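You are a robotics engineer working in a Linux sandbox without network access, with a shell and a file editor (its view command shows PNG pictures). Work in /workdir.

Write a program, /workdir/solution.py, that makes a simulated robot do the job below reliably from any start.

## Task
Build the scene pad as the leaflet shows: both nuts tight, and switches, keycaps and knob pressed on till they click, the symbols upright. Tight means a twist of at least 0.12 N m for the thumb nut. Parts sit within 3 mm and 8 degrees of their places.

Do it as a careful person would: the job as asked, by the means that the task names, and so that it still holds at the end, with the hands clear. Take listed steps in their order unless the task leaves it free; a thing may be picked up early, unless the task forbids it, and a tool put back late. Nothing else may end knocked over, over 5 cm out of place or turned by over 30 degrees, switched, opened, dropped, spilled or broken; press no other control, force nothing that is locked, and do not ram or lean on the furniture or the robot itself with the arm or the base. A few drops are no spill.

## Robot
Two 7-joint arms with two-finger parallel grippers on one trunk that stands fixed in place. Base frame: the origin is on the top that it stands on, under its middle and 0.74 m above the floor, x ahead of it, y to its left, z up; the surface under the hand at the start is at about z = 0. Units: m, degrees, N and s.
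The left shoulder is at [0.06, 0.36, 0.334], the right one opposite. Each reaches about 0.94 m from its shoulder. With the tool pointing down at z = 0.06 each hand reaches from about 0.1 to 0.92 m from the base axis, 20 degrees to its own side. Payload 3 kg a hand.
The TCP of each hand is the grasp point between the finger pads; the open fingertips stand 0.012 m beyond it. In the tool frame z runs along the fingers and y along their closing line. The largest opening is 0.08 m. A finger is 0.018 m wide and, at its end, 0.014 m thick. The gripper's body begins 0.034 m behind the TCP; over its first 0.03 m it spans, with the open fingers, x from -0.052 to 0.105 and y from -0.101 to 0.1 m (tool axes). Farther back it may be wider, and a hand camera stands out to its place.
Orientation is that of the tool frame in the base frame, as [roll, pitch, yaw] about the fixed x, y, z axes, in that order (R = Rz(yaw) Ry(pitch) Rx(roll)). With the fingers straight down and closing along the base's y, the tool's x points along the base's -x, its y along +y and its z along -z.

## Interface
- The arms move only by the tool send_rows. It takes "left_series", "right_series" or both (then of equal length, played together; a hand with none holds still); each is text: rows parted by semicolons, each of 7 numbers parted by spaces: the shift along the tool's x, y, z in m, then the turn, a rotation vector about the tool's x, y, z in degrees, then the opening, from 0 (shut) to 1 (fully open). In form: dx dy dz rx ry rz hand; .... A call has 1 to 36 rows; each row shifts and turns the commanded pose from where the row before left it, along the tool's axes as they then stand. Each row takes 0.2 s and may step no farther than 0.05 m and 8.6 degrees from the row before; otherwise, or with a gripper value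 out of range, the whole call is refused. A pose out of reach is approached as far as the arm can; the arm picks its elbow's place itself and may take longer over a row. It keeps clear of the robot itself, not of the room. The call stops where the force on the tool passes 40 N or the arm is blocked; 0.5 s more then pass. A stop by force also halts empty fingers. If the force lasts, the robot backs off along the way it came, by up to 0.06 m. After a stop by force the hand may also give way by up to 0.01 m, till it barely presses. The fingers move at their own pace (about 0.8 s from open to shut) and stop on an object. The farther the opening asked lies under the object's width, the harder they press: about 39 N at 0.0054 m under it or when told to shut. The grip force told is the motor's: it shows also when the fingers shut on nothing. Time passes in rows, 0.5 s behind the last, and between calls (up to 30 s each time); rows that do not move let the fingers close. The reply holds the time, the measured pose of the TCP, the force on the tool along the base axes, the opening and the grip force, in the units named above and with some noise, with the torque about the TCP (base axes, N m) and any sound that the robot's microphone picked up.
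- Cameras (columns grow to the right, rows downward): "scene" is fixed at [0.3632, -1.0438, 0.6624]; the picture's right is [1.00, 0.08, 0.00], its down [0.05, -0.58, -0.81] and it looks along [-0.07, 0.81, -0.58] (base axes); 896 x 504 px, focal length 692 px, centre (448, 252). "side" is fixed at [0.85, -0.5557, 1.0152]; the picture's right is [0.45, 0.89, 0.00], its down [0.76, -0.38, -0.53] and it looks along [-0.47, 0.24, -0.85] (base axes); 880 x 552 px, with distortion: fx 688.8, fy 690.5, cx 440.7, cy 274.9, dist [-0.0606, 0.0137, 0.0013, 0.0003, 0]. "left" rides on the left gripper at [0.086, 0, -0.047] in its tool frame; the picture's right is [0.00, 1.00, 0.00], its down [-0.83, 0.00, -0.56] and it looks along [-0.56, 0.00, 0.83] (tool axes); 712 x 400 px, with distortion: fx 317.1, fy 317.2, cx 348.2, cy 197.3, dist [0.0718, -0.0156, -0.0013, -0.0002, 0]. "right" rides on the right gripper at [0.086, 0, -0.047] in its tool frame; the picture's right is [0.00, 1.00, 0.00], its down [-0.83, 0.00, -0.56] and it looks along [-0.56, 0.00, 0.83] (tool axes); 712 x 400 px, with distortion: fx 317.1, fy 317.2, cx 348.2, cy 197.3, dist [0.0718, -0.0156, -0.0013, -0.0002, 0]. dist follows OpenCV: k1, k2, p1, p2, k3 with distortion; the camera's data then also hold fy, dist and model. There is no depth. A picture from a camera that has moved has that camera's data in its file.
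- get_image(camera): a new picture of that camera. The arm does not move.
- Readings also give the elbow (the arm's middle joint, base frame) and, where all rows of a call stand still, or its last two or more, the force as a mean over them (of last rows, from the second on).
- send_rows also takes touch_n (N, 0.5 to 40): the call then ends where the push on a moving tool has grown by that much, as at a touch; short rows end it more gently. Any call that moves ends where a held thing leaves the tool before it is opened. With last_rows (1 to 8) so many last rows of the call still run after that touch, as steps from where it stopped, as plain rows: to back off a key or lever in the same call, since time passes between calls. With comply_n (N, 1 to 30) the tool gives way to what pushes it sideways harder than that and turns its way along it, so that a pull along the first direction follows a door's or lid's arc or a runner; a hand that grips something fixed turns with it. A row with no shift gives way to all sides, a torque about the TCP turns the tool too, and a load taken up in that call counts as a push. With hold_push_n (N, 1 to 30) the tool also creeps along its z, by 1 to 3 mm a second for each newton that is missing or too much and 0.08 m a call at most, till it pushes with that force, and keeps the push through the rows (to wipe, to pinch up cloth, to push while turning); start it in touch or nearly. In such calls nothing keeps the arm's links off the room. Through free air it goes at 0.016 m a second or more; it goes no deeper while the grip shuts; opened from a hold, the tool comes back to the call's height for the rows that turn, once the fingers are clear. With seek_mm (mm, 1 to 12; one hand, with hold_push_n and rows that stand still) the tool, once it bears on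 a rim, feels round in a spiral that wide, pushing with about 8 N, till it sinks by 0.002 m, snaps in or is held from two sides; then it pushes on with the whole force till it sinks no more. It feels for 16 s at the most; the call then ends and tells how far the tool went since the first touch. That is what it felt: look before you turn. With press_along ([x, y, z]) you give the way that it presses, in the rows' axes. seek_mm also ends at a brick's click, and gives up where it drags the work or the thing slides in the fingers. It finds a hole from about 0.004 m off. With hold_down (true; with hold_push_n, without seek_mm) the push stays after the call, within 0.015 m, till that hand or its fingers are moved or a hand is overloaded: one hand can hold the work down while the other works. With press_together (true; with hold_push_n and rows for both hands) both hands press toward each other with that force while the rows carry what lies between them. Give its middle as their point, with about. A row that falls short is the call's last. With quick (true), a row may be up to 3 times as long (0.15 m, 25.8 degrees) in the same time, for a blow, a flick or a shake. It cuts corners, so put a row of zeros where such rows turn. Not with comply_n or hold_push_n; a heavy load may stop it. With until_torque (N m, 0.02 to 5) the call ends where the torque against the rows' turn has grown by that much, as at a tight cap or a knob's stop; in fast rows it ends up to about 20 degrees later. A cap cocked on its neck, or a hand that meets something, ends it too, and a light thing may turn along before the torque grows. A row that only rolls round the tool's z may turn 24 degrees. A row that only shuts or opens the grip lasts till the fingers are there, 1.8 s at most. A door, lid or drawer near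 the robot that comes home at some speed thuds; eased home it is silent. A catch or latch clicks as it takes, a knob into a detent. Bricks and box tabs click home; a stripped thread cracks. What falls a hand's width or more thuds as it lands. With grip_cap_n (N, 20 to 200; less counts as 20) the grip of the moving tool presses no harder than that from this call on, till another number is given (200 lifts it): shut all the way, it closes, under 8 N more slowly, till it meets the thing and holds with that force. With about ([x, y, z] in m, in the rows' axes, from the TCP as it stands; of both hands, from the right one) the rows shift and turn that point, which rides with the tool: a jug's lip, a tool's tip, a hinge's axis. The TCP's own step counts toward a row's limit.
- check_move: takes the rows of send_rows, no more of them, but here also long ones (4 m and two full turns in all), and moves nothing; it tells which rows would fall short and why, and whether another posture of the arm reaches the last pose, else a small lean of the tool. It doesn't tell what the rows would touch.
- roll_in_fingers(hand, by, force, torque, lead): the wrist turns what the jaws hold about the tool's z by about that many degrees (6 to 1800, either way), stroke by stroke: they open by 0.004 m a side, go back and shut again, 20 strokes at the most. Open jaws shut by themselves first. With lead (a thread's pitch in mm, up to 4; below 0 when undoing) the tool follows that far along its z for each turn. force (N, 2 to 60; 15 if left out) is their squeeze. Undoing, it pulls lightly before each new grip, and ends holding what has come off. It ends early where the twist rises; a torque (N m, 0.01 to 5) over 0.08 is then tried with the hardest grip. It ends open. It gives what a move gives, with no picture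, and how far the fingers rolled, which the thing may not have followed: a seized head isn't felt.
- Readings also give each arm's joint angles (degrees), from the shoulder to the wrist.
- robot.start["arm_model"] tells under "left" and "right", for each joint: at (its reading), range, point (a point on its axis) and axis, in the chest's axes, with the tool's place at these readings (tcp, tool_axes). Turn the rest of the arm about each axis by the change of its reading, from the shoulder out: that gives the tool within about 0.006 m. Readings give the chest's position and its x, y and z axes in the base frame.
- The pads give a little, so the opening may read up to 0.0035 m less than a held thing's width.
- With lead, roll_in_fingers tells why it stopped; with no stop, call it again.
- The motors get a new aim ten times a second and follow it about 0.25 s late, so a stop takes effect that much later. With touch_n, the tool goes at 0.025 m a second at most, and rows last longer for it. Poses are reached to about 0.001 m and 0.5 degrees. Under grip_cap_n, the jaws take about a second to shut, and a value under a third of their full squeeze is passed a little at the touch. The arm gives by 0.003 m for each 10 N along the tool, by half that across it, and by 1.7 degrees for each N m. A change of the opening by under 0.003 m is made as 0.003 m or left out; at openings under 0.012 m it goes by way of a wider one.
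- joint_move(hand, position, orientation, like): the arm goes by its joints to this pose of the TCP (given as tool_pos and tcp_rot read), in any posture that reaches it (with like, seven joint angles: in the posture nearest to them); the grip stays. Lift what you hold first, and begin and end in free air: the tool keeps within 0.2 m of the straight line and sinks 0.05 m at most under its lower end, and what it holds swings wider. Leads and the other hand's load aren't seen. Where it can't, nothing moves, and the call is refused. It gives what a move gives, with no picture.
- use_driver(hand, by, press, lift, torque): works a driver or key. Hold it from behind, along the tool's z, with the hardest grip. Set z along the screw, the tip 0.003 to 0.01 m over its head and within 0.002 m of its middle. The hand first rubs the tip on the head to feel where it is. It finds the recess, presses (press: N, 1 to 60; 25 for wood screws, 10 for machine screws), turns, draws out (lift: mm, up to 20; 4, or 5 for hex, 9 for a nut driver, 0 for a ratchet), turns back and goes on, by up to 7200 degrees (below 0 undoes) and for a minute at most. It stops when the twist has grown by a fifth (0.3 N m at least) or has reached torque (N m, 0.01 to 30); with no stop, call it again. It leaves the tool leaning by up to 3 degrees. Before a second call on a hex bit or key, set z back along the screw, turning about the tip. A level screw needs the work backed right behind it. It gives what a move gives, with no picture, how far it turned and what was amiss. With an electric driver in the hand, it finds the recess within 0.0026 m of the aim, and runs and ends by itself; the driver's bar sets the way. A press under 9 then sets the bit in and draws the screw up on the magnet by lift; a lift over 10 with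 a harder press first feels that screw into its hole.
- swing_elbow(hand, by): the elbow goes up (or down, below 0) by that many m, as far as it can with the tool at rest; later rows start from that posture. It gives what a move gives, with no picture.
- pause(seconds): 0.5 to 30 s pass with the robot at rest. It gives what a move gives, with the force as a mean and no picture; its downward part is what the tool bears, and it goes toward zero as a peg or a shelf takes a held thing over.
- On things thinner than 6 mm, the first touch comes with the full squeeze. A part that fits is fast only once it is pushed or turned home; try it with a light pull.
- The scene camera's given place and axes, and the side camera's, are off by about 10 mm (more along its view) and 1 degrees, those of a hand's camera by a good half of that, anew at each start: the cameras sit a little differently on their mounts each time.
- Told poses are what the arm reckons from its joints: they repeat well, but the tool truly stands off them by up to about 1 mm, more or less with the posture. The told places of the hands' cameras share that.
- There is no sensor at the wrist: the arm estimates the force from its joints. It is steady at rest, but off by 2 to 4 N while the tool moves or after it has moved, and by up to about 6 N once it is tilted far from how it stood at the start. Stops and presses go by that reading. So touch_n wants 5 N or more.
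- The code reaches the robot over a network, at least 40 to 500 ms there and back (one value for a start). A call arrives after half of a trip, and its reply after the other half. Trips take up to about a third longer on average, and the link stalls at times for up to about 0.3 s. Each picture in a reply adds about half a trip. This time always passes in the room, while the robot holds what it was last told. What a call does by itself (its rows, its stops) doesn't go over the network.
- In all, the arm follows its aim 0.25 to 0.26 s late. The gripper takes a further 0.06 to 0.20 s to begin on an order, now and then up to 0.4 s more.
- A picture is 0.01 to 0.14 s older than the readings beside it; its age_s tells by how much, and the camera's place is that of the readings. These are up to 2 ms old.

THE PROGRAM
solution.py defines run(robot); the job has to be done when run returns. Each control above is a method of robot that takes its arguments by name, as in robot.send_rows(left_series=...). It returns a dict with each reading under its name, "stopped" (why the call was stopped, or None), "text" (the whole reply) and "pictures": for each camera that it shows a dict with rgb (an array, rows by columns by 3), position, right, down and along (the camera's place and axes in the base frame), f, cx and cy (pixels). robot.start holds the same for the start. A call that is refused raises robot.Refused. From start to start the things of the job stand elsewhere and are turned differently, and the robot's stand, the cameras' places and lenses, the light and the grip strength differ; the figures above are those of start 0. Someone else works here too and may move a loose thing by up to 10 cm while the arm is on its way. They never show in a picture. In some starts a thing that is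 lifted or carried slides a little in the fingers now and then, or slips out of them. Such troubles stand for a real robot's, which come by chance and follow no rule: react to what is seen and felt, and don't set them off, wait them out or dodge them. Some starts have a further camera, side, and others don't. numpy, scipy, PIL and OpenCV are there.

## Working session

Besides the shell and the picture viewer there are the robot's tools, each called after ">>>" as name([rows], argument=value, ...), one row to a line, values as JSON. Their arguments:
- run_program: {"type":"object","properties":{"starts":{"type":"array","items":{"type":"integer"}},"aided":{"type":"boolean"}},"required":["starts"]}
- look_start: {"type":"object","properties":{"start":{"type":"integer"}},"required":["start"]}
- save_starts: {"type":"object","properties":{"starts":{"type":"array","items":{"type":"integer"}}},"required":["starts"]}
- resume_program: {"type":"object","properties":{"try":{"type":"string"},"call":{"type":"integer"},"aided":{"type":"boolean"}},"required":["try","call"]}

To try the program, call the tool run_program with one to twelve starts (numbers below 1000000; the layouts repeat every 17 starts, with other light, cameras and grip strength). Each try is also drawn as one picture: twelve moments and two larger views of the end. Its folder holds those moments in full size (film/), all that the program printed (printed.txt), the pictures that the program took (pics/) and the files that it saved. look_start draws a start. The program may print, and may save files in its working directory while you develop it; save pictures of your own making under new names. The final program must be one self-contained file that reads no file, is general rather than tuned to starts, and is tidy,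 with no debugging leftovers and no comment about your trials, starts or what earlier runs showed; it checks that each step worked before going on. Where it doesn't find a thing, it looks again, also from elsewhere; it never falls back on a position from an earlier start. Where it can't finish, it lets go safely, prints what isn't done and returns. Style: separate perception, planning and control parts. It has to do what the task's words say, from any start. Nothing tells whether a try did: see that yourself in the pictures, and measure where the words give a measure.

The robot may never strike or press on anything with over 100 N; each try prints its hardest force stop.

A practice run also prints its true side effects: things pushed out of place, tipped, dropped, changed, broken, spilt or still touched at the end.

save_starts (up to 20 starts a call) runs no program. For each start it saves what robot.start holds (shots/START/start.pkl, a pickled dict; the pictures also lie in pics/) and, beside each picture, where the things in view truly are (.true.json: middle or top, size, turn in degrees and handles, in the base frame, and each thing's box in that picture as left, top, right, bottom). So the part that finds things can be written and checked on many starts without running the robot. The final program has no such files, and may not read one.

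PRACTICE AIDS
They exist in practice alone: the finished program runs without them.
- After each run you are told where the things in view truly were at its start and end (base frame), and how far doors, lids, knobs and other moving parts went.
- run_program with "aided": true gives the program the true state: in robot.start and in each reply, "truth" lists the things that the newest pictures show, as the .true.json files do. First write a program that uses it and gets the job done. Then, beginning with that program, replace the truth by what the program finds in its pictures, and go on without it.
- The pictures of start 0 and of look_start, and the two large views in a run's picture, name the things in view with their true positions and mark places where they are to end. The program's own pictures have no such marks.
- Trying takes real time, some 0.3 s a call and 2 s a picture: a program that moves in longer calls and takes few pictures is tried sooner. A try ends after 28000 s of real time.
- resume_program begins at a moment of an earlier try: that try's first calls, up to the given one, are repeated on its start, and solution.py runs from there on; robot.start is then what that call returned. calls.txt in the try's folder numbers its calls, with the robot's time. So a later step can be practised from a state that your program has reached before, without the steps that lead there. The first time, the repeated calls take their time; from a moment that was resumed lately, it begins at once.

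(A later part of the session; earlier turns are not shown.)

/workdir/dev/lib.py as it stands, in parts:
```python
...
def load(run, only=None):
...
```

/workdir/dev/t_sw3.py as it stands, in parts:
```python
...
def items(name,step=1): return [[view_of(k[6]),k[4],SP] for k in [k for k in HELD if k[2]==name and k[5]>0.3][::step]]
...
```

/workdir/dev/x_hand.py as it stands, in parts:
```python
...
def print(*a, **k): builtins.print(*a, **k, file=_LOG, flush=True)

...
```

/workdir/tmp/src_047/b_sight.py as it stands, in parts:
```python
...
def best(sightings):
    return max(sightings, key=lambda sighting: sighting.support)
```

```bash
cd /workdir; grep -h "ENTERED knob" runs/04[4-8]*/log.txt | cut -c1-160; for s in 39 41 42 45 46 52 40 43; do echo -n "$s: "; sed -n '/> insert (knob/,$p' runs/048_start$s/log.txt | grep -c "< touch"; done; sed -n '/> insert (knob/,$p' runs/048_start40/log.txt | sed -E 's/ q \[[^]]*\]//; s/ Mz.*gap/ gap/' | cut -c1-200 | head -60
```

```text
  ENTERED knob left 191 over 1.33 table 0.04 seat-held in tool [ 0.75  0.47 -0.24] pad z 1.37
  ENTERED knob left 200 over 0.92 table 0.34 seat-held in tool [ 1.21 -0.21 -0.23] pad z 1.37
  ENTERED knob left 188 over 1.12 table -0.10 seat-held in tool [ 0.55 -0.02 -0.24] pad z 1.08
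  ENTERED knob left 155 over 1.45 table -0.29 seat-held in tool [ 1.16 -0.25 -0.16] pad z 1.18
  ENTERED knob left 205 over 1.47 table -0.01 seat-held in tool [ 0.6  -0.66  1.27] pad z 0.20
  ENTERED knob left 120 over 0.52 table 0.03 seat-held in tool [ 2.15 -0.76 -0.07] pad z 0.71
  ENTERED knob left 150 over 1.09 table 0.41 seat-held in tool [ 0.9  -0.12  0.56] pad z 1.03
  ENTERED knob left 265 over 0.99 table 0.04 seat-held in tool [ 0.46 -0.13  0.  ] pad z 0.94
  ENTERED knob left 209 over 0.84 table 0.41 seat-held in tool [ 0.85 -0.08 -0.12] pad z 1.15
  ENTERED knob right 232 over 1.03 table 0.03 seat-held in tool [ 0.99 -0.25  1.17] pad z -0.14
  ENTERED knob left 229 over 1.26 table -0.29 seat-held in tool [ 1.08 -0.31 -0.28] pad z 1.06
  ENTERED knob left 242 over 0.95 table -0.11 seat-held in tool [ 0.77 -0.4  -0.12] pad z 0.77
  ENTERED knob right 235 over 0.70 table -0.23 seat-held in tool [1.8  0.74 0.77] pad z -0.29
39: 1
41: 1
42: 1
45: 1
46: 2
52: 8
40: 10
43: 14
> insert (knob, [38.00 -0.00 27.00 | -0.00 0.00 -0.00]) 
   #1321 2758.7 l 13 rows  [274.9, -284.7, 84.9] [179.6, -0.3, 88.3]  F [-1.2, -0.9, -1.0] gap 18.4 
   #1322 picture 242
  fit recognise faint 242 [275.52 -284.40 68.20 | 0.51 0.06 -92.24] 1.53/63 in hand [0.39 0.25 16.30 | -179.97 0.29 -179.79]
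  fit recognise faint 242 [274.42 -283.61 72.20 | 0.51 0.06 -92.24] 0.10/60 in hand [1.17 -0.85 12.30 | -179.97 0.29 -179.79]
  fit recognise faint 242 [274.42 -283.63 71.20 | 0.51 0.06 -92.24] 0.15/60 in hand [1.14 -0.86 13.30 | -179.97 0.29 -179.79]
  fit recognise faint 242 [274.54 -283.68 70.20 | 0.51 0.06 -92.24] 0.33/61 in hand [1.10 -0.74 14.30 | -179.97 0.29 -179.79]
  fit recognise faint 242 [275.33 -283.61 69.20 | 0.51 0.06 -92.24] 0.52/62 in hand [1.18 0.04 15.30 | -179.97 0.29 -179.79]
  fit recognise faint 242 [275.60 -284.41 68.20 | 0.51 0.06 -92.24] 1.63/63 in hand [0.38 0.32 16.30 | -179.97 0.29 -179.79]
  fit recognise faint 242 [275.52 -285.61 67.20 | 0.51 0.06 -92.24] 1.30/66 in hand [-0.82 0.28 17.29 | -179.97 0.29 -179.79]
  fit recognise faint 242 [275.69 -285.24 66.20 | 0.51 0.06 -92.24] 0.44/68 in hand [-0.45 0.43 18.30 | -179.97 0.29 -179.79]
  fit recognise faint 242 [276.33 -285.61 65.20 | 0.51 0.06 -92.24] 0.22/69 in hand [-0.81 1.07 19.30 | -179.97 0.29 -179.79]
  fit recognise faint 242 [274.42 -283.99 64.20 | 0.51 0.06 -92.24] 0.16/72 in hand [0.75 -0.90 20.29 | -179.97 0.29 -179.79]
  fit recognise faint 242 [276.23 -285.58 63.20 | 0.51 0.06 -92.24] 0.17/75 in hand [-0.79 0.96 21.30 | -179.97 0.29 -179.79]
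  fit recognise faint 242 [274.42 -285.25 62.20 | 0.51 0.06 -92.24] 0.14/78 in hand [-0.53 -0.88 22.29 | -179.97 0.29 -179.79]
  fit recognise faint 242 [274.42 -285.47 61.20 | 0.51 0.06 -92.24] 0.15/80 in hand [-0.76 -0.88 23.28 | -179.97 0.29 -179.79]
  fit recognise faint 242 [276.38 -284.53 60.20 | 0.51 0.06 -92.24] 0.16/83 in hand [0.25 1.05 24.31 | -179.97 0.29 -179.79]
  fit recognise faint 242 [276.38 -285.61 59.20 | 0.51 0.06 -92.24] 0.16/87 in hand [-0.84 1.08 25.30 | -179.97 0.29 -179.79]
  fit recognise faint 242 [274.42 -283.61 58.20 | 0.51 0.06 -92.24] 0.09/90 in hand [1.08 -0.97 26.30 | -179.97 0.29 -179.79]
  fit recognise faint 242 [274.42 -284.66 57.20 | 0.51 0.06 -92.24] 0.10/93 in hand [0.03 -0.94 27.29 | -179.97 0.29 -179.79]
  fit recognise faint 242 [274.42 -284.44 56.20 | 0.51 0.06 -92.24] 0.09/96 in hand [0.25 -0.95 28.29 | -179.97 0.29 -179.79]
  fit recognise faint 242 [274.42 -284.62 55.20 | 0.51 0.06 -92.24] 0.10/98 in hand [0.05 -0.96 29.29 | -179.97 0.29 -179.79]
  fit track_pad built_edges  [242] [276.07 -246.81 1.27 | -0.00 0.30 -91.99] 0.97/133 moved [0.49 -0.49 -0.30 | -0.00 0.30 0.03]
   #1323 2760.7 l 2 rows  [274.2, -285.8, 84.5] [-179.9, -0.2, 88.6]  F [-1.4, -0.4, -1.0] gap 18.4 
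   #1324 2762.0 l 2 rows  [274.1, -284.8, 69.1] [-179.9, -0.2, 88.6]  F [-1.5, 0.9, 0.7] gap 18.4 
   #1325 2763.8 l 4 rows  [274.5, -284.4, 57.6] [-179.9, -0.2, 88.6]  F [-1.6, 0.7, -0.3] gap 18.4 
   #1326 picture 243
  fit recognise faint 243 [275.15 -284.12 41.07 | 0.02 -0.06 -91.74] 1.49/63 in hand [0.42 0.39 16.30 | -179.97 0.29 -179.79]
  fit recognise faint 243 [273.82 -283.34 45.07 | 0.02 -0.06 -91.74] 0.08/60 in hand [1.18 -0.97 12.30 | -179.97 0.29 -179.79]
  fit recognise faint 243 [273.82 -283.34 44.07 | 0.02 -0.06 -91.74] 0.16/61 in hand [1.17 -0.97 13.30 | -179.97 0.29 -179.79]
  fit recognise faint 243 [273.89 -283.47 43.07 | 0.02 -0.06 -91.74] 0.27/63 in hand [1.04 -0.89 14.30 | -179.97 0.29 -179.79]
  fit recognise faint 243 [274.63 -283.34 42.07 | 0.02 -0.06 -91.74] 0.50/62 in hand [1.18 -0.16 15.30 | -179.97 0.29 -179.79]
  fit recognise faint 243 [275.12 -284.13 41.07 | 0.02 -0.06 -91.74] 1.44/63 in hand [0.41 0.35 16.30 | -179.97 0.29 -179.79]
  fit recognise faint 243 [275.10 -285.34 40.07 | 0.02 -0.06 -91.74] 1.17/66 in hand [-0.81 0.37 17.30 | -179.97 0.29 -179.79]
  fit recognise faint 243 [274.27 -285.21 39.07 | 0.02 -0.06 -91.74] 0.32/68 in hand [-0.70 -0.47 18.30 | -179.97 0.29 -179.79]
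  fit recognise faint 243 [274.74 -284.29 38.07 | 0.02 -0.06 -91.74] 0.18/69 in hand [0.23 -0.02 19.30 | -179.97 0.29 -179.79]
  fit recognise faint 243 [274.67 -285.17 37.07 | 0.02 -0.06 -91.74] 0.23/72 in hand [-0.66 -0.07 20.30 | -179.97 0.29 -179.79]
  fit recognise faint 243 [275.68 -285.34 36.07 | 0.02 -0.06 -91.74] 0.20/75 in hand [-0.81 0.94 21.30 | -179.97 0.29 -179.79]
  fit recognise faint 243 [274.84 -285.25 35.07 | 0.02 -0.06 -91.74] 0.03/78 in hand [-0.74 0.10 22.30 | -179.97 0.29 -179.79]
  fit recognise faint 243 [275.43 -284.05 34.07 | 0.02 -0.06 -91.74] 0.07/80 in hand [0.47 0.67 23.30 | -179.97 0.29 -179.79]
  fit recognise faint 243 [275.64 -283.93 33.07 | 0.02 -0.06 -91.74] 0.17/83 in hand [0.59 0.87 24.30 | -179.97 0.29 -179.79]
  fit recognise faint 243 [275.67 -285.30 32.07 | 0.02 -0.06 -91.74] 0.12/87 in hand [-0.78 0.93 25.30 | -179.97 0.29 -179.79]
  fit recognise faint 243 [275.82 -284.94 31.07 | 0.02 -0.06 -91.74] 0.05/90 in hand [-0.43 1.07 26.30 | -179.97 0.29 -179.79]
  fit recognise faint 243 [275.17 -283.74 30.07 | 0.02 -0.06 -91.74] 0.08/93 in hand [0.75 0.40 27.30 | -179.97 0.29 -179.79]
  fit recognise faint 243 [275.08 -283.35 29.07 | 0.02 -0.06 -91.74] 0.17/96 in hand [1.14 0.29 28.30 | -179.97 0.29 -179.79]
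  fit recognise faint 243 [274.01 -284.37 28.07 | 0.02 -0.06 -91.74] 0.16/98 in hand [0.09 -0.75 29.30 | -179.97 0.29 -179.79]
  fit track_pad built_edges  [243] [275.95 -247.04 1.44 | -0.22 -0.21 -92.04] 0.96/112 moved [0.24 -0.11 0.17 | -0.22 -0.21 -0.05]
   #1327 2766.5 l 5 rows  [273.3, -285.8, 57.7] [-179.4, -0.1, 88.1]  F [-1.1, 1.6, 0.8] gap 18.4 
   #1328 2768.5 l 5 rows  [274.7, -285.5, 58.5] [-179.9, -0.2, 88.1]  F [-1.1, 0.5, -0.2] gap 18.4 
   #1329 2770.5 l 5 rows  [274.0, -285.1, 57.8] [-179.7, -0.1, 88.3]  F [-1.7, -0.2, 1.0] gap 18.4 
   #1330 2772.8 l 14 rows {'touch_n': 5} [274.3, -285.0, 53.7] [-179.6, -0.1, 88.3]  F [-1.1, 1.2, 1.3] gap 18.4 stopped in row 7 (left hand): the force on the tool changed by as much as was asked
   #1331 2774.3 l 10 rows {'touch_n': 5} [274.4, -285.3, 53.7] [-179.6, -0.1, 88.3]  F [-1.1, 1.3, 1.2] gap 18.4 stopped in row 3 (left hand): the force on the tool changed by as much as was asked
< touch True 0.0s
   #1332 2775.8 l 3 rows  [274.0, -285.1, 57.6] [-179.7, -0.1, 88.3]  F [-0.9, 0.7, -0.5] gap 18.4 
   #1333 picture 244
  fit recognise faint 244 [274.86 -284.54 41.07 | -0.24 -0.12 -91.99] 1.47/64 in hand [0.45 0.46 16.30 | -179.97 0.29 -179.79]
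  fit recognise faint 244 [273.59 -283.77 45.07 | -0.24 -0.12 -91.99] 0.09/60 in hand [1.20 -0.86 12.31 | -179.97 0.29 -179.79]
  fit recognise faint 244 [273.59 -283.77 44.07 | -0.24 -0.12 -91.99] 0.14/60 in hand [1.19 -0.85 13.31 | -179.97 0.29 -179.79]
  fit recognise faint 244 [273.67 -283.86 43.07 | -0.24 -0.12 -91.99] 0.34/61 in hand [1.10 -0.77 14.31 | -179.97 0.29 -179.79]
  fit recognise faint 244 [274.40 -283.77 42.07 | -0.24 -0.12 -91.99] 0.53/61 in hand [1.21 -0.04 15.30 | -179.97 0.29 -179.79]
```

```bash
cd /workdir; cat > tmp/ent.py <<'E'
import re,glob,numpy as np,collections
D=collections.OrderedDict()
for f in sorted(glob.glob('runs/04[4-8]*/log.txt')):
    for l in open(f):
        m=re.match(r'\s+ENTERED (.*) (left|right) \d+ over (\S+) table (\S+) seat-held in tool \[(.*)\] pad z (\S+)',l)
        if m: D.setdefault((m[1],m[2]),[]).append([float(m[3]),float(m[4]),*map(float,m[5].split()),float(m[6])])
order='board,plate,left nut,right nut'.split(',')+[k+' '+w for w in('switch','cap') for k in 'record play pause stop plus minus'.split()]+['knob']
np.set_printoptions(precision=2,suppress=True)
for o in order:
  for s in('left','right'):
    if (o,s) in D:
        a=np.array(D[o,s]); print('%-14s %-5s n=%2d'%(o,s,len(a)),'over,table,dx,dy,dz,padz',np.median(a,0),'sd',a[:,2:4].std(0))
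E
python tmp/ent.py; for s in 40 43 52; do echo == $s; sed -n '/> insert (knob/,$p' runs/048_start$s/log.txt | grep -B3 "< touch" | grep "touch_n" | sed -E 's/ q \[[^]]*\]//; s/ Mz.*//; s/\{.*\}//' | awk 'NR%2==0' | cut -c1-120; sed -n '/> insert (knob/,$p' runs/048_start$s/log.txt | grep track_pad | tail -1; grep -i "knob\|shaft\|board\|encoder" runs/048_start$s/*.txt | grep -v "log.txt\|calls.txt" | head -3 | cut -c1-300; done
```

```text
board          left  n=25 over,table,dx,dy,dz,padz [ 0.61  0.    0.04 -0.01  0.54  0.02] sd [0.59 0.53]
board          right n= 9 over,table,dx,dy,dz,padz [0.23 0.   0.04 0.51 0.05 0.14] sd [0.41 0.49]
plate          left  n=19 over,table,dx,dy,dz,padz [ 0.51  0.    0.38 -0.01  0.41 -0.06] sd [0.32 0.23]
plate          right n= 9 over,table,dx,dy,dz,padz [ 0.81  0.1   0.05 -0.09  0.56  0.15] sd [0.38 0.32]
left nut       left  n=15 over,table,dx,dy,dz,padz [ 4.69 -0.01  0.63 -0.14  4.23  0.64] sd [0.52 0.27]
left nut       right n= 5 over,table,dx,dy,dz,padz [4.87 0.1  0.25 0.23 4.33 0.63] sd [0.3  0.25]
right nut      left  n=15 over,table,dx,dy,dz,padz [ 4.84 -0.1   0.64  0.1   4.25  0.48] sd [0.51 0.49]
right nut      right n= 5 over,table,dx,dy,dz,padz [ 4.73  0.02  0.87 -0.29  4.3   0.43] sd [0.67 0.51]
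record switch  left  n=19 over,table,dx,dy,dz,padz [ 2.04  0.02  0.63 -0.03  1.62  0.39] sd [0.26 0.18]
record switch  right n= 7 over,table,dx,dy,dz,padz [ 1.93  0.2   0.84 -0.17  1.43  0.76] sd [0.21 0.11]
play switch    left  n=20 over,table,dx,dy,dz,padz [ 1.99  0.04  0.61 -0.03  1.5   0.53] sd [0.31 0.15]
play switch    right n= 6 over,table,dx,dy,dz,padz [ 1.83  0.1   0.94 -0.19  1.39  0.73] sd [0.27 0.14]
pause switch   left  n=13 over,table,dx,dy,dz,padz [ 2.14 -0.05  0.61 -0.14  1.52  0.47] sd [0.15 0.15]
pause switch   right n= 6 over,table,dx,dy,dz,padz [ 1.95  0.04  0.69 -0.05  1.44  0.46] sd [0.12 0.14]
stop switch    left  n=13 over,table,dx,dy,dz,padz [2.16 0.06 0.61 0.04 1.37 0.62] sd [0.36 0.18]
stop switch    right n= 5 over,table,dx,dy,dz,padz [ 2.18  0.09  0.5  -0.17  1.51  0.34] sd [0.2  0.15]
plus switch    left  n=13 over,table,dx,dy,dz,padz [ 2.04 -0.02  0.59 -0.02  1.27  0.76] sd [0.24 0.11]
plus switch    right n= 5 over,table,dx,dy,dz,padz [ 1.88  0.3   0.8  -0.05  1.17  0.94] sd [0.15 0.21]
minus switch   left  n=11 over,table,dx,dy,dz,padz [ 1.99 -0.07  0.52 -0.06  1.37  0.71] sd [0.22 0.18]
minus switch   right n= 5 over,table,dx,dy,dz,padz [2.1  0.32 0.73 0.02 1.13 0.87] sd [0.14 0.11]
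record cap     left  n=14 over,table,dx,dy,dz,padz [ 1.71 -0.07  1.29 -0.08  0.8   0.7 ] sd [0.34 0.22]
record cap     right n= 5 over,table,dx,dy,dz,padz [1.41 0.29 1.09 0.04 0.73 0.74] sd [0.24 0.11]
play cap       left  n=12 over,table,dx,dy,dz,padz [ 1.67 -0.03  1.19 -0.06  0.7   0.74] sd [0.54 0.17]
play cap       right n= 4 over,table,dx,dy,dz,padz [ 1.35  0.24  1.28 -0.12  0.68  0.88] sd [0.53 0.09]
pause cap      left  n=11 over,table,dx,dy,dz,padz [ 1.71 -0.03  0.97 -0.19  0.89  0.88] sd [0.27 0.23]
pause cap      right n= 4 over,table,dx,dy,dz,padz [1.92 0.23 0.88 0.05 0.99 0.78] sd [0.29 0.06]
stop cap       left  n=11 over,table,dx,dy,dz,padz [ 1.29  0.02  1.84 -0.3   0.38  1.08] sd [0.36 0.29]
stop cap       right n= 4 over,table,dx,dy,dz,padz [ 1.49  0.18  2.3  -0.05  0.28  1.34] sd [0.4  0.37]
plus cap       left  n=11 over,table,dx,dy,dz,padz [ 1.57  0.11  1.24 -0.1   0.24  1.31] sd [0.33 0.25]
plus cap       right n= 4 over,table,dx,dy,dz,padz [1.88 0.06 1.56 0.17 0.47 1.61] sd [0.53 0.17]
minus cap      left  n=10 over,table,dx,dy,dz,padz [ 1.45  0.07  1.32 -0.11  0.14  1.29] sd [0.26 0.24]
minus cap      right n= 4 over,table,dx,dy,dz,padz [1.69 0.19 1.19 0.17 0.54 1.38] sd [0.77 0.11]
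knob           left  n=11 over,table,dx,dy,dz,padz [ 1.09  0.03  0.85 -0.21 -0.12  1.06] sd [0.44 0.31]
knob           right n= 2 over,table,dx,dy,dz,padz [ 0.86 -0.1   1.4   0.24  0.97 -0.21] sd [0.41 0.49]
== 40
   #1331 2774.3 l 10 rows  [274.4, -285.3, 53.7] [-179.6, -0.1, 88.3]  F [-1.1, 1.3, 1.2]
   #1336 2782.3 l 11 rows  [273.9, -284.7, 54.1] [-179.6, -0.1, 88.3]  F [0.0, -0.1, 0.4]
   #1341 2790.6 l 9 rows  [274.2, -286.6, 52.8] [-179.7, -0.1, 88.3]  F [-0.5, 0.0, -0.9]
   #1350 2806.3 l 10 rows  [273.5, -285.6, 53.8] [-179.7, -0.2, 88.3]  F [-0.5, -1.1, 2.3]
   #1356 2816.0 l 10 rows  [273.8, -285.2, 53.8] [-179.7, -0.2, 88.3]  F [-1.5, -1.0, 2.6]
   #1365 2831.5 l 10 rows  [273.5, -284.5, 53.8] [-179.8, 0.3, 88.3]  F [-1.5, -0.6, 1.3]
   #1372 2842.4 l 10 rows  [274.5, -286.5, 52.7] [-179.7, -0.2, 88.3]  F [-1.4, -0.8, -0.2]
   #1382 2860.1 l 14 rows  [273.7, -284.3, 53.7] [-179.8, 0.1, 88.2]  F [0.0, -1.0, 0.3]
   #1390 2872.8 l 14 rows  [273.4, -286.1, 53.8] [-179.7, 0.0, 88.3]  F [0.1, -1.4, 0.7]
   #1399 2887.4 l 14 rows  [273.0, -284.6, 53.8] [-179.7, 0.0, 88.2]  F [0.5, -0.4, -1.3]
  fit track_pad built_edges  [257] [275.99 -246.86 1.48 | -0.21 -0.17 -92.08] 0.95/109 moved [-0.12 -0.14 -0.26 | -0.21 -0.17 0.04]
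== 43
   #1224 2718.2 r 11 rows  [224.0, -40.8, 53.2] [179.9, -0.2, -91.1]  F [0.4, 2.2, 1.8]
   #1231 2730.3 r 12 rows  [223.4, -41.0, 53.5] [179.9, 0.3, -91.6]  F [-0.5, 0.0, -0.1]
   #1237 2740.3 r 14 rows  [224.6, -39.5, 53.3] [179.9, 0.4, -91.0]  F [-1.6, 2.1, 1.3]
   #1244 2750.9 r 14 rows  [223.1, -40.7, 53.3] [179.9, 0.4, -91.6]  F [-1.2, 2.3, 1.9]
   #1251 2763.1 r 14 rows  [224.4, -40.5, 53.5] [179.9, 0.2, -91.4]  F [-0.5, 2.5, 1.6]
   #1258 2775.2 r 15 rows  [224.2, -41.3, 53.2] [179.9, 0.2, -90.9]  F [0.0, 1.2, 1.4]
   #1265 2787.2 r 14 rows  [223.9, -39.3, 53.2] [179.9, 0.3, -91.4]  F [0.2, 1.4, 1.2]
   #1277 2808.1 r 15 rows  [223.2, -41.2, 53.1] [179.9, 0.3, -90.9]  F [-0.2, 1.8, 1.1]
   #1286 2824.4 r 15 rows  [223.9, -40.0, 53.2] [179.9, -0.2, -91.4]  F [-2.0, 2.7, -1.2]
   #1293 2836.4 r 14 rows  [224.1, -40.1, 53.4] [179.9, 0.3, -90.9]  F [-1.5, 1.6, 0.8]
   #1299 2846.2 r 15 rows  [223.1, -39.7, 53.2] [179.9, 0.3, -91.4]  F [0.2, 1.0, 1.3]
   #1308 2861.0 r 14 rows  [223.9, -41.7, 53.3] [179.9, 0.4, -91.4]  F [-0.3, 2.6, 1.6]
   #1316 2873.8 r 15 rows  [223.8, -39.0, 53.5] [179.9, -0.1, -91.4]  F [0.0, 2.5, 0.7]
   #1323 2884.9 r 15 rows  [223.6, -40.9, 53.2] [179.9, 0.3, -91.4]  F [-2.0, 0.1, 2.0]
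  fit track_pad built_edges  [255] [224.78 -1.00 1.42 | -0.07 0.29 -91.05] 0.92/49 moved [-0.20 -0.27 -0.17 | -0.07 0.29 0.02]
== 52
   #1156 1983.2 r 11 rows  [271.0, 166.8, 53.8] [179.9, 0.6, -134.5]  F [-0.3, -0.6, 1.4]
   #1162 1990.6 r 10 rows  [270.9, 167.1, 53.6] [-179.9, 0.1, -134.5]  F [-0.3, 0.2, 0.9]
   #1168 1998.1 r 10 rows  [271.2, 166.9, 53.5] [179.9, 0.6, -134.5]  F [0.4, 1.9, 1.6]
   #1174 2005.6 r 10 rows  [270.5, 167.8, 53.4] [-179.9, 0.1, -134.6]  F [-0.7, -0.5, 2.2]
   #1181 2013.4 r 10 rows  [271.6, 166.2, 53.5] [180.0, 0.4, -134.2]  F [-0.9, -0.2, 1.6]
   #1187 2020.9 r 10 rows  [270.5, 165.7, 53.4] [-180.0, 0.4, -134.7]  F [-0.9, 0.8, 1.5]
   #1197 2034.5 r 7 rows  [272.1, 167.6, 44.8] [180.0, 0.4, -134.7]  F [-0.1, 0.3, 0.8]
   #1214 2056.0 r 10 rows  [271.8, 168.1, 56.7] [-179.8, -0.1, -134.2]  F [-0.7, -0.5, 2.1]
  fit track_pad built_edges  [235] [296.38 194.55 -0.29 | 0.03 0.03 -134.39] 1.00/27 moved [0.37 -0.77 -0.34 | 0.03 0.03 -0.17]
runs/048_start52/printed.txt:SABOTAGE knob table t 1818
runs/048_start52/printed.txt:Setback: the knob slipped out of the fingers.
runs/048_start52/printed.txt:ok knob 2071
```

```bash
cd /workdir; cat dev/lib.py | head -60; python - <<'E'
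import pickle,glob
P=[p for f in sorted(glob.glob('runs/048_start40/log*.pkl')) for p in pickle.load(open(f,'rb'))]
for n in (243,):
    for t in P[n]['truth']: print({k:v for k,v in t.items() if k not in('box','boxes','in_picture')})
E
```

```text
"""exec's the source modules into one namespace for offline work"""
import glob, pickle, sys, time
for _f in sorted(glob.glob('/workdir/src/*.py')) + ['/workdir/dev/show.py']:
    exec(compile(open(_f).read(), _f, 'exec'))
np.set_printoptions(precision=3, suppress=True, linewidth=170)
def raw(run): return [l for f in sorted(glob.glob(f'/workdir/runs/{run}/log*.pkl')) for l in pickle.load(open(f, 'rb'))]
def load(run, only=None):
    out = []
    for k, l in enumerate(raw(run)):
        if only is not None and k not in only:
            out.append(None); continue
        pic = dict(l['pic'])
        if pic['rgb'].ndim < 3: pic['rgb'] = cv2.imdecode(pic['rgb'], 1)
        v = View(pic, l['fix']); v.tool = v.told @ inv(MOUNT); v.info = l; v.side = l.get('side') or l.get('hand')
        for finger in finger_corners(l['gap']): v.hide(apply(v.tool, finger))
        if 'readings' in l:
            class A: pass
            v.arms = []
            for s in SIDES:
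                a = A(); a.side = s; a.chain = Chain(s, RANGES); a.q = np.array(l['readings'][s + '_joint angles']); v.arms.append(a)
        out.append(v)
    return out
RANGES = [[-164, 164], [-99, 99], [-164, 164], [6, 174], [-164, 164], [-33, 179], [-209, 119]]
{'name': 'scene pad board', 'centre': [0.277, -0.247, 0.024], 'size': [0.16, 0.058, 0.026], 'yaw': -92.0, 'tilt': 0, 'foot_top_z': [0.011, 0.037]}
{'name': 'switch plate', 'centre': [0.275, -0.247, 0.018], 'size': [0.16, 0.058, 0.005], 'yaw': -92.0, 'tilt': 0, 'foot_top_z': [0.016, 0.021]}
{'name': 'thumb nut', 'centre': [0.291, -0.178, 0.026], 'size': [0.018, 0.018, 0.011], 'yaw': -89.0, 'tilt': 0, 'foot_top_z': [0.021, 0.032]}
{'name': 'thumb nut', 'centre': [0.285, -0.318, 0.026], 'size': [0.018, 0.018, 0.011], 'yaw': -149.0, 'tilt': 0, 'foot_top_z': [0.021, 0.032]}
{'name': 'key switch', 'centre': [0.293, -0.253, 0.023], 'size': [0.016, 0.016, 0.015], 'yaw': 88.0, 'tilt': 0, 'foot_top_z': [0.016, 0.031]}
{'name': 'key switch', 'centre': [0.26, -0.204, 0.023], 'size': [0.016, 0.016, 0.015], 'yaw': -2.0, 'tilt': 0, 'foot_top_z': [0.016, 0.031]}
{'name': 'key switch', 'centre': [0.259, -0.228, 0.023], 'size': [0.016, 0.016, 0.015], 'yaw': 88.0, 'tilt': 0, 'foot_top_z': [0.016, 0.031]}
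{'name': 'key switch', 'centre': [0.295, -0.205, 0.023], 'size': [0.016, 0.016, 0.015], 'yaw': -92.0, 'tilt': 0, 'foot_top_z': [0.016, 0.031]}
{'name': 'key switch', 'centre': [0.258, -0.252, 0.023], 'size': [0.016, 0.016, 0.015], 'yaw': 88.0, 'tilt': 0, 'foot_top_z': [0.016, 0.031]}
{'name': 'key switch', 'centre': [0.294, -0.229, 0.023], 'size': [0.016, 0.016, 0.015], 'yaw': 88.0, 'tilt': 0, 'foot_top_z': [0.016, 0.031]}
{'name': 'record keycap', 'centre': [0.295, -0.205, 0.032], 'size': [0.018, 0.018, 0.01], 'yaw': -92.0, 'tilt': 0, 'foot_top_z': [0.027, 0.037]}
{'name': 'play keycap', 'centre': [0.294, -0.229, 0.032], 'size': [0.018, 0.018, 0.01], 'yaw': -92.0, 'tilt': 0, 'foot_top_z': [0.027, 0.037]}
{'name': 'pause keycap', 'centre': [0.293, -0.253, 0.032], 'size': [0.018, 0.018, 0.01], 'yaw': -92.0, 'tilt': 0, 'foot_top_z': [0.027, 0.037]}
{'name': 'stop keycap', 'centre': [0.26, -0.204, 0.032], 'size': [0.018, 0.018, 0.01], 'yaw': -92.0, 'tilt': 0, 'foot_top_z': [0.027, 0.037]}
{'name': 'plus keycap', 'centre': [0.259, -0.228, 0.032], 'size': [0.018, 0.018, 0.01], 'yaw': -92.0, 'tilt': 0, 'foot_top_z': [0.027, 0.037]}
{'name': 'minus keycap', 'centre': [0.258, -0.252, 0.032], 'size': [0.018, 0.018, 0.01], 'yaw': 88.0, 'tilt': 0, 'foot_top_z': [0.027, 0.037]}
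```

```bash
cd /workdir; cat >> tmp/ent.py <<'E'
print()
for w in ('board','plate','nut','switch','cap','knob'):
    a=np.array([r for (o,s),v in D.items() if o.endswith(w) for r in v])
    z=a[:,5]-a[:,1]
    A=np.c_[np.ones(len(a)),z]; c=np.linalg.lstsq(A,a[:,2],rcond=None)[0]
    A2=np.c_[np.ones(len(a)),z,a[:,0]]; c2=np.linalg.lstsq(A2,a[:,2],rcond=None)[0]
    print(w,len(a),'dx mean %.2f sd %.2f'%(a[:,2].mean(),a[:,2].std()),'z mean %.2f sd %.2f'%(z.mean(),z.std()),'fit',c,'res %.2f'%(a[:,2]-A@c).std(),'with over',c2,'res %.2f'%(a[:,2]-A2@c2).std(), 'over sd %.2f'%a[:,0].std())
E
python tmp/ent.py | tail -7; cat > tmp/ent2.py <<'E'
import re,glob,numpy as np,collections
from scipy.spatial.transform import Rotation as R
D=collections.defaultdict(list)
for f in sorted(glob.glob('runs/04[4-8]*/log.txt')):
    cur=None
    for l in open(f):
        if l.startswith('> insert'): cur=dict(label=l[10:].split(',')[0],t=[],last=None,prev=None)
        elif cur is not None:
            m=re.match(r'\s+#\d+ (\S+) [lr] (\d+ rows|joint) (\{.*\})? \[(.*?)\] \[(.*?)\]',l)
            if m:
                p=np.array(eval(m[4])); r=np.array(eval(m[5]))
                if m[3] and 'touch' in m[3]:
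                    if cur['prev'] is not None: cur['t'].append([cur['prev'],p,r]); cur['prev']=None
                    else: cur['t'][-1][1]=p
                elif not cur['t'] or cur.get('done',1): cur['prev']=p; cur['done']=1
                if m[3] and 'touch' in m[3]: cur['done']=0
            if l.startswith('< touch'): cur['done']=1
            if 'ENTERED' in l:
                Rm=R.from_euler('xyz',cur['t'][0][2],degrees=True).as_matrix()
                D[cur['label'].split()[-1]].append([len(cur['t']),*(Rm.T@(cur['t'][-1][1]-cur['t'][0][0]))[:2],*(Rm.T@(cur['t'][-1][1]-cur['t'][-1][0]))[:2]]); cur=None
np.set_printoptions(precision=2,suppress=True)
for k,v in D.items():
    a=np.array(v); print(k,len(a),'tries',np.bincount(a[:,0].astype(int))[1:],'end-first',a[:,1:3].mean(0),a[:,1:3].std(0),'end-last',a[:,3:].mean(0))
    if (a[:,0]>1).any(): print('   multi:',a[a[:,0]>1][:,:3].round(1).tolist())
E
python tmp/ent2.py
```

```text
board 34 dx mean 0.08 sd 0.55 z mean 0.10 sd 0.47 fit [0.05 0.32] res 0.53 with over [-0.1   0.33  0.18] res 0.47 over sd 1.35
plate 28 dx mean 0.15 sd 0.38 z mean 0.12 sd 0.26 fit [ 0.18 -0.27] res 0.37 with over [ 0.37 -0.12 -0.33] res 0.36 over sd 0.26
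nut 40 dx mean 0.66 sd 0.53 z mean 0.54 sd 0.30 fit [0.43 0.42] res 0.52 with over [ 5.16  0.85 -1.05] res 0.45 over sd 0.27
switch 123 dx mean 0.66 sd 0.27 z mean 0.58 sd 0.29 fit [0.51 0.26] res 0.26 with over [ 0.89  0.35 -0.21] res 0.25 over sd 0.45
cap 94 dx mean 1.27 sd 0.53 z mean 0.98 sd 0.38 fit [0.94 0.33] res 0.52 with over [ 2.13  0.72 -0.98] res 0.42 over sd 0.35
knob 13 dx mean 1.02 sd 0.47 z mean 0.78 sd 0.51 fit [ 1.19 -0.22] res 0.45 with over [ 2.16 -0.   -1.08] res 0.36 over sd 0.27
board 34 tries [31  1  2] end-first [-0.3  -0.13] [0.29 0.56] end-last [-0.3  -0.17]
   multi: [[3.0, -0.7, 0.9], [3.0, 0.0, -0.1], [2.0, -0.0, 0.4]]
plate 28 tries [28] end-first [-0.14  0.08] [0.44 0.34] end-last [-0.14  0.08]
nut 40 tries [29  2  5  1  0  0  3] end-first [-0.24 -0.08] [0.45 0.3 ] end-last [-0.11 -0.05]
   multi: [[4.0, -0.8, 0.1], [2.0, 0.5, 0.2], [3.0, -0.8, -1.0], [7.0, -1.1, -0.3], [3.0, -1.0, -0.2], [7.0, -1.1, -0.0], [3.0, -0.0, -0.2], [2.0, -0.9, 0.1], [3.0, -0.3, -0.2], [3.0, -0.9, -0.2], [7.0, -0.9, -0.8]]
switch 123 tries [115   1   6   0   0   0   1] end-first [-0.53  0.06] [0.32 0.26] end-last [-0.5   0.04]
   multi: [[3.0, -0.5, 0.2], [2.0, 0.5, 0.4], [3.0, -0.1, -0.3], [3.0, -0.6, 0.1], [7.0, -0.9, 1.2], [3.0, -1.2, 0.1], [3.0, -0.7, -0.3], [3.0, -1.4, -0.4]]
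cap 94 tries [92  2] end-first [-0.62  0.15] [0.44 0.21] end-last [-0.62  0.14]
   multi: [[2.0, -0.2, -0.1], [2.0, 0.5, 0.2]]
knob 13 tries [10  0  0  0  0  0  2  0  0  0  1] end-first [-0.77  0.14] [0.3  0.36] end-last [-0.58  0.14]
   multi: [[11.0, -0.6, 0.3], [7.0, -1.1, -0.4], [7.0, -1.5, -0.1]]
```

```bash
cd /workdir; cat > tmp/ent3.py <<'E'
import re,glob,numpy as np,collections
for f in sorted(glob.glob('runs/04[4-8]*/log.txt')):
    ys=collections.defaultdict(list); last=None; best=None; view=None
    for l in open(f):
        m=re.match(r'\s+fit recognise (faint) (\d+) \[.*?\] (\S+)/\d+ in hand \[(\S+) (\S+) (\S+)',l)
        if m:
            if m[2]!=view: view=m[2]; best=None
            r=[float(x) for x in m.groups()[2:]]
            if best is None or r[0]>best[0]+0.15: best=r
        m=re.match(r'\s+ENTERED (.*) (left|right) \d+ over (\S+) table (\S+) seat-held in tool \[(.*)\] pad z (\S+)',l)
        if m:
            d=[float(x) for x in m[5].split()]
            if m[1]=='knob': print(f[5:16],m[2],'held',best,'seat-held',d,'seat y %.2f'%(best[2]+d[1]))
E
python tmp/ent3.py; for s in 40 43; do sed -n '/> insert (knob/,$p' runs/048_start$s/log.txt | grep -A1 "picture" | grep faint | cut -d'[' -f3 | cut -c1-18 | tr '\n' ';'; echo; done; grep -m3 "watch_hold\|fit recognise [a-z_]*marks\|fit recognise symbol" runs/048_start40/log.txt | cut -c1-200
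```

```text
044_start30 left held [0.95, -0.29, 0.04, 16.4] seat-held [0.75, 0.47, -0.24] seat y 0.51
044_start33 left held [1.02, 0.1, -0.04, 16.4] seat-held [1.21, -0.21, -0.23] seat y -0.25
044_start34 left held [1.07, -0.45, -0.32, 16.5] seat-held [0.55, -0.02, -0.24] seat y -0.34
044_start37 left held [0.95, -0.65, 0.42, 16.9] seat-held [1.16, -0.25, -0.16] seat y 0.17
044_start38 left held [1.28, 0.09, 0.01, 16.5] seat-held [0.6, -0.66, 1.27] seat y -0.65
047_start12 left held [0.73, -0.56, 0.47, 16.9] seat-held [2.15, -0.76, -0.07] seat y -0.29
047_start2/ left held [1.26, -0.11, -0.34, 16.6] seat-held [0.9, -0.12, 0.56] seat y -0.46
048_start39 left held [1.08, -0.16, -0.11, 16.2] seat-held [0.46, -0.13, 0.0] seat y -0.24
048_start41 left held [0.84, 0.04, 0.21, 16.7] seat-held [0.85, -0.08, -0.12] seat y 0.13
048_start42 right held [1.47, -0.26, -0.13, 16.5] seat-held [0.99, -0.25, 1.17] seat y -0.38
048_start45 left held [1.35, -0.67, -0.23, 16.3] seat-held [1.08, -0.31, -0.28] seat y -0.54
048_start46 left held [0.76, -0.72, 0.56, 16.8] seat-held [0.77, -0.4, -0.12] seat y 0.16
048_start52 right held [1.21, -0.68, 0.51, 16.9] seat-held [1.8, 0.74, 0.77] seat y 1.25
0.39 0.25 16.30 | ;0.42 0.39 16.30 | ;0.45 0.46 16.30 | ;0.43 0.36 16.30 | ;0.44 0.46 16.30 | ;0.43 0.37 16.30 | ;0.45 0.44 16.30 | ;0.43 0.37 16.30 | ;0.46 0.45 16.30 | ;0.43 0.36 16.30 | ;0.45 0.45 16.30 | ;0.43 0.35 16.30 | ;0.45 0.45 16.30 | ;0.43 0.36 16.30 | ;0.46 0.44 16.30 | ;0.43 0.36 16.30 | ;
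-0.21 0.41 16.40 |;-0.21 0.34 16.40 |;-0.20 0.32 16.40 |;-0.25 0.73 16.40 |;-0.23 0.30 16.40 |;-0.23 0.49 16.40 |;-0.23 0.33 16.40 |;-0.20 0.32 16.40 |;-0.18 0.29 16.40 |;-0.19 0.29 16.40 |;-0.18 0.28 16.40 |;-0.18 0.28 16.40 |;-0.17 0.29 16.40 |;-0.17 0.29 16.40 |;-0.15 0.43 16.40 |;-0.13 0.36 16.40 |;-0.11 0.35 16.40 |;-0.10 0.32 16.40 |;-0.10 0.32 16.40 |;-0.10 0.30 16.40 |;-0.12 0.42 16.40 |;-0.09 0.34 16.40 |;
  fit recognise nut_marks [56] [347.39 -540.33 71.55 | -0.04 0.04 -0.02] 1.00/27 moved [-0.13 0.28 -0.04 | -0.05 0.04 0.00]
  fit recognise nut_marks [57] [318.84 -110.02 71.61 | 0.08 -0.07 0.34] 0.93/27 moved [0.09 -0.02 -0.03 | -0.03 0.02 0.00]
  fit recognise nut_marks [61] [316.93 -109.50 67.76 | 0.06 -0.04 0.00] 1.00/28 moved [0.27 0.17 -0.04 | 0.06 0.02 0.00]
```

```bash
cd /workdir; cat tmp/t9.py; cat src/b_sight.py | sed -n 1,264p
```

```text
exec(open('/workdir/dev/lib.py').read())
ims=[]
for a in sys.argv[1:]:
    s,ns=a.split(':'); run='048_start'+s; ns=[int(n) for n in ns.split(',')]
    R=raw(run)
    for n in ns:
        im=cv2.imdecode(R[n]['pic']['rgb'],1)[:, 110:600].copy(); cv2.putText(im,f'{s} {n}',(5,20),0,0.6,(255,255,0),2); ims.append(im)
contact_sheet(ims,'/workdir/tmp/v.png',3)


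# ======================================================================================================
# Perception: pictures, and models of edges that are fitted to them
# ======================================================================================================

ROBOT = 2                                                   # marks the pixels that the robot may cover


class View:
    """One picture with its lens, the told pose of its camera and the correction of that pose."""

    def __init__(self, picture, fix=np.eye(4), tool=None):
        self.rgb = picture["rgb"].astype(np.float32)
        axes = np.column_stack([picture["right"], picture["down"], picture["along"]])
        self.told = frame(picture["position"], Rotation.from_matrix(axes).as_matrix())
        self.fix, self.tool = fix, tool
        self.lens = np.array([[picture["f"], 0, picture["cx"]], [0, picture.get("fy", picture["f"]), picture["cy"]],
                              [0, 0, 1]], float)
        self.distortion = np.array(picture.get("dist", np.zeros(5)), float)
        self.hidden = np.zeros(self.rgb.shape[:2], np.uint8)

    @property
    def camera(self):
        return self.told @ self.fix

    def pixels(self, points):
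        """Pixels of points given in the camera's frame."""
        x, y = np.moveaxis(points[..., :2] / np.maximum(points[..., 2:], MM), -1, 0)
        k1, k2, p1, p2, k3 = self.distortion
        r2 = np.minimum(x * x + y * y, 2.5)
        gain = 1 + r2 * (k1 + r2 * (k2 + r2 * k3))
        bent = np.stack([x * gain + 2 * p1 * x * y + p2 * (r2 + 2 * x * x),
                         y * gain + p1 * (r2 + 2 * y * y) + 2 * p2 * x * y], -1)
        return bent * np.diag(self.lens)[:2] + self.lens[:2, 2]

    def project(self, points):
        return self.pixels(apply(inv(self.camera), points))

    def sample(self, pixels, image=None):
        pixels = pixels.astype(np.float32)
        return cv2.remap(self.rgb if image is None else image, pixels[..., 0], pixels[..., 1], cv2.INTER_LINEAR,
                         borderMode=cv2.BORDER_REPLICATE)

    def shows(self, pixels, margin=4):
        size = np.array(self.hidden.shape[::-1])
        inside = ((pixels > margin) & (pixels < size - 1 - margin)).all(-1)
        u, v = np.moveaxis(np.clip(pixels, 0, size - 1).astype(int), -1, 0)
        return inside & (self.hidden[v, u] == 0)

    def hide(self, corners, margin=3):
        """Marks what a convex body, given in the base frame, covers."""
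        points = apply(inv(self.camera), np.linspace(corners[:, None], corners, 16).reshape(-1, 3))
        pixels = self.pixels(points[points[:, 2] > 0.01])
        if len(pixels):
            hull = cv2.convexHull(np.round(pixels).astype(np.int32))
            cv2.fillConvexPoly(self.hidden, hull, 1)
            cv2.polylines(self.hidden, [hull], True, 1, 2 * margin)

    def without(self, *bodies):
        view = copy.copy(self)
        view.hidden = self.hidden.copy()
        for corners in bodies:
            view.hide(corners)
        return view

    @cached_property
    def smooth(self):
        return cv2.GaussianBlur(self.rgb, (0, 0), 0.7)

    @cached_property
    def rays(self):
        """Directions, in the camera's frame, of every fourth pixel each way."""
        height, width = self.hidden.shape
        pixels = np.stack(np.meshgrid(np.arange(1.5, width, 4), np.arange(1.5, height, 4)), -1)
        flat = cv2.undistortPoints(pixels.reshape(-1, 1, 2), self.lens, self.distortion).reshape(pixels.shape)
        return unit(np.dstack([flat, np.ones(flat.shape[:2])]))

    def hide_balls(self, balls, margin):
        middles, radii = apply(inv(self.camera), balls[:, :3]), balls[:, 3] + margin
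        distances = norm(middles, axis=1)
        outside = distances > radii
        covered = self.rays @ unit(middles[outside]).T > np.sqrt(1 - (radii / distances)[outside] ** 2)
        self.hidden |= ROBOT * cv2.resize(covered.any(-1).astype(np.uint8), self.hidden.shape[::-1])

    def before_robot(self):
        """The view for a thing that is known to lie in front of the robot."""
        view = copy.copy(self)
        view.hidden = self.hidden % ROBOT
        return view

    def plan(self, image, points):
        """The image's values at points of the room, and zero where the view doesn't show them."""
        local = apply(inv(self.camera), points)
        pixels = self.pixels(local)
        shown = self.shows(pixels) & (local[..., 2] > 0.02)
        return self.sample(pixels, image) * shown.reshape(shown.shape + (1,) * (image.ndim - 2))

    @cached_property
    def tints(self):
        """For each pixel, against the table's grey: how much lighter, redder than green and yellower than blue."""
        small = self.rgb[2::4, 2::4]
        rays = self.rays @ self.camera[:3, :3].T
        spots = place_of(self.camera) + rays * (self.camera[2, 3] / np.maximum(-rays[..., 2:], 1e-3))
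        grey = (np.ptp(small, axis=2) < 0.25 * small.mean(2)) & (small.mean(2) > 55) & (self.hidden[2::4, 2::4] == 0)
        near = grey & (np.abs(spots[..., :2] - (0.25, 0)) < (0.2, 0.4)).all(-1)
        table = np.median(small[near if near.sum() > 300 else grey if grey.any() else ...].reshape(-1, 3), 0)
        mix = np.array([[1 / 3, 1 / 3, 1 / 3], [1, -1, 0], [0.5, 0.5, -1]])
        return (np.log((self.rgb + 15) / (table + 15)) @ mix.T).astype(np.float32)


# Points on edges, the edges' directions, points on their inner side, and the colour direction in which the
# inner side exceeds the outer.
Edges = namedtuple("Edges", "at along inner hue")

LIGHT = np.ones(3) / 3
DARK = -LIGHT
RED, GREEN, BLUE = np.array([1, -0.5, -0.5]), np.array([-1, 1, 0]), np.array([-1, 0, 1])
ORANGE, YELLOW = -BLUE, np.array([0.5, 0.5, -1])
PAPER = np.array([2, 0.6, -1.8])                            # against the table
SHINY = np.zeros(3)                                         # may be lighter or darker


def join(*sets):
    return Edges(*(np.concatenate(column) for column in zip(*sets)))


def pick(edges, which):
    return Edges(*(column[which] for column in edges))


def moved(pose, edges):
    return Edges(apply(pose, edges.at), edges.along @ pose[:3, :3].T, apply(pose, edges.inner), edges.hue)


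def rectangle(length, width, x=0.0, y=0.0, z=0.0):
    """Corners, counterclockwise; the measures are in mm as in all shapes below."""
    return (np.array([[-1, -1, 0], [1, -1, 0], [1, 1, 0], [-1, 1, 0]]) * [length / 2, width / 2, 0] + [x, y, z]) * MM


def square(side, x=0.0, y=0.0, z=0.0):
    return rectangle(side, side, x, y, z)


def circle(diameter, x=0.0, y=0.0, z=0.0, count=20):
    angle = (np.arange(count) + 0.5) * 2 * np.pi / count
    return (np.c_[np.cos(angle), np.sin(angle), 0 * angle] * diameter / 2 / np.cos(np.pi / count) + [x, y, z]) * MM


def strokes(starts, ends, inner, hue, spacing):
    counts = np.maximum(1, np.round(norm(ends - starts, axis=1) / (spacing * MM))).astype(int)
    k = np.repeat(np.arange(len(starts)), counts)
    share = (np.arange(len(k)) - (np.cumsum(counts) - counts)[k] + 0.5) / counts[k]
    return Edges(starts[k] + share[:, None] * (ends - starts)[k], unit(ends - starts)[k],
                 np.broadcast_to(inner, starts.shape)[k], np.tile(np.array(hue, float), (len(k), 1)))


def outline(corners, hue, spacing, eye=None, inset=0.0):
    """Sides of a level polygon with its inside to the left; with an eye, only those that hide their wall."""
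    starts, ends = corners, np.roll(corners, -1, 0)
    along = unit(ends - starts)
    left = np.cross([0, 0, 1.0], along)
    keep = np.ones(len(starts), bool) if eye is None else ((eye - starts) * left).sum(1) > 0
    return strokes((starts + inset * MM * along)[keep], (ends - inset * MM * along)[keep],
                   ((starts + ends) / 2 + MM * left)[keep], hue, spacing)


def flattened(points, eye):
    return (points - eye)[:, :2] / np.maximum(eye[2] - points[:, 2:], MM)


def silhouette(corners, hue, spacing, eye):
    """Outline of a convex body, as the eye above it sees it."""
    ring = corners[ConvexHull(flattened(corners, eye)).vertices]
    return strokes(ring, np.roll(ring, -1, 0), corners.mean(0), hue, spacing)


def silhouettes(bodies, eye):
    """Outlines of convex bodies, each with its hue, except where they lie on a nearer one or on one of the same hue."""
    bodies, sets = sorted(bodies, key=lambda body: norm(body[0].mean(0) - eye)), []
    covers = [ConvexHull(flattened(corners, eye)).equations for corners, _ in bodies]
    for k, (corners, hue) in enumerate(bodies):
        edges = silhouette(corners, hue, 1.5, eye)
        for j, cover in enumerate(covers):
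            if j < k or j > k and bodies[j][1] is hue:
                edges = pick(edges, (flattened(edges.at, eye) @ cover[:, :2].T + cover[:, 2]).max(1) > 0)
        sets.append(edges)
    return join(*sets)


def in_picture(view, edges):
    """Those of the edges (in the camera's frame) that the view shows, with their pixels and outward normals."""
    pixels = view.pixels(edges.at)
    normals = unit((view.pixels(edges.at + 0.1 * MM * edges.along) - pixels)[:, ::-1] * [1, -1])
    normals *= np.sign(((pixels - view.pixels(edges.inner)) * normals).sum(1))[:, None]
    shown = view.shows(pixels) & (edges.at[:, 2] > 0.02)
    return shown, pixels[shown], normals[shown]


def contrast(steps, hues):
    """How well colour steps suit the hues that are expected of them."""
    return np.where(hues.any(-1), (steps * hues).sum(-1), np.abs(steps.mean(-1)))


def trace(view, pixels, normals, hues, reach):
    """Offset and strength of the steepest colour step along each normal."""
    if not len(pixels):
        return np.zeros(0), np.zeros(0)
    offsets = np.arange(-reach - 2, reach + 2.01, 0.25)
    profile = view.sample(pixels[:, None] + offsets[:, None] * normals[:, None])
    slope = contrast(-4 * gaussian_filter1d(profile, 2.5, axis=1, order=1)[:, 7:-7], hues[:, None])
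    before, here, after = slope[:, :-2], slope[:, 1:-1], slope[:, 2:]
    peaks = np.where((here >= before) & (here > after), here, 0)
    top = (np.arange(len(pixels)), peaks.argmax(1))
    fine = 0.125 * (before - after)[top] / np.minimum((before - 2 * here + after)[top], -1e-6)
    return offsets[8:-8][top[1]] + np.clip(fine, -0.125, 0.125), peaks[top]


Fit = namedtuple("Fit", "values support count")
FAINT = 3.0                                                 # grey levels a pixel: weaker steps are no edges


def adjust(shape, views, in_camera, spreads, reaches):
    """Finds the values for which in_camera(view, values) lays the shape on the edges in the views.

    The values start at zero and are expected within their spreads; the search narrows through the reaches
    (pixels). The support is the share of the visible edge points that lie on an edge in the end.
    """
    spreads = np.asarray(spreads, float)
    values = np.zeros(len(spreads))
    for reach in reaches:
        misses, slopes, count = [], [], 0
        for view in views:
            pose = in_camera(view, values * spreads)
            edges = shape(place_of(inv(pose)))
            shown, pixels, normals = in_picture(view, moved(pose, edges))
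            offsets, strengths = trace(view, pixels, normals, edges.hue[shown], reach)
            found, count = strengths > FAINT, count + len(pixels)
            nudged = [view.pixels(apply(in_camera(view, (values + 1e-4 * step) * spreads), edges.at[shown][found]))
                      for step in np.eye(len(values))]
            slopes.append(((nudged - pixels[found]) * normals[found]).sum(-1).T / 1e-4)
            misses.append(-offsets[found])
        misses, slopes = np.concatenate(misses), np.concatenate(slopes)
        step = np.zeros(len(values))
        for _ in range(8):
            weights = 4 / (1 + ((misses + slopes @ step) / (0.15 * reach + 0.05)) ** 2)
            step = -np.linalg.solve(slopes.T @ (slopes * weights[:, None]) + np.eye(len(values)),
                                    slopes.T @ (weights * misses) + values)
        values += step
    return Fit(values * spreads, (np.abs(misses + slopes @ step) < 0.6).sum() / max(count, 1), count)


Sighting = namedtuple("Sighting", "pose support count")
ON_TABLE = (3 * MM, 3 * MM, 0.7 * MM, 0.1, 0.1, 5)


def settle(shape, views, guess, spreads=ON_TABLE, reaches=(5, 4, 3, 2, 1.5)):
    """The pose near the guess at which the shape fits the views."""
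    fit = adjust(shape, views, lambda view, step: inv(view.camera) @ guess @ twist(step), spreads, reaches)
    return Sighting(guess @ twist(fit.values), fit.support, fit.count)


def best(sightings):
    return max(sightings, key=lambda sighting: sighting.support)
```

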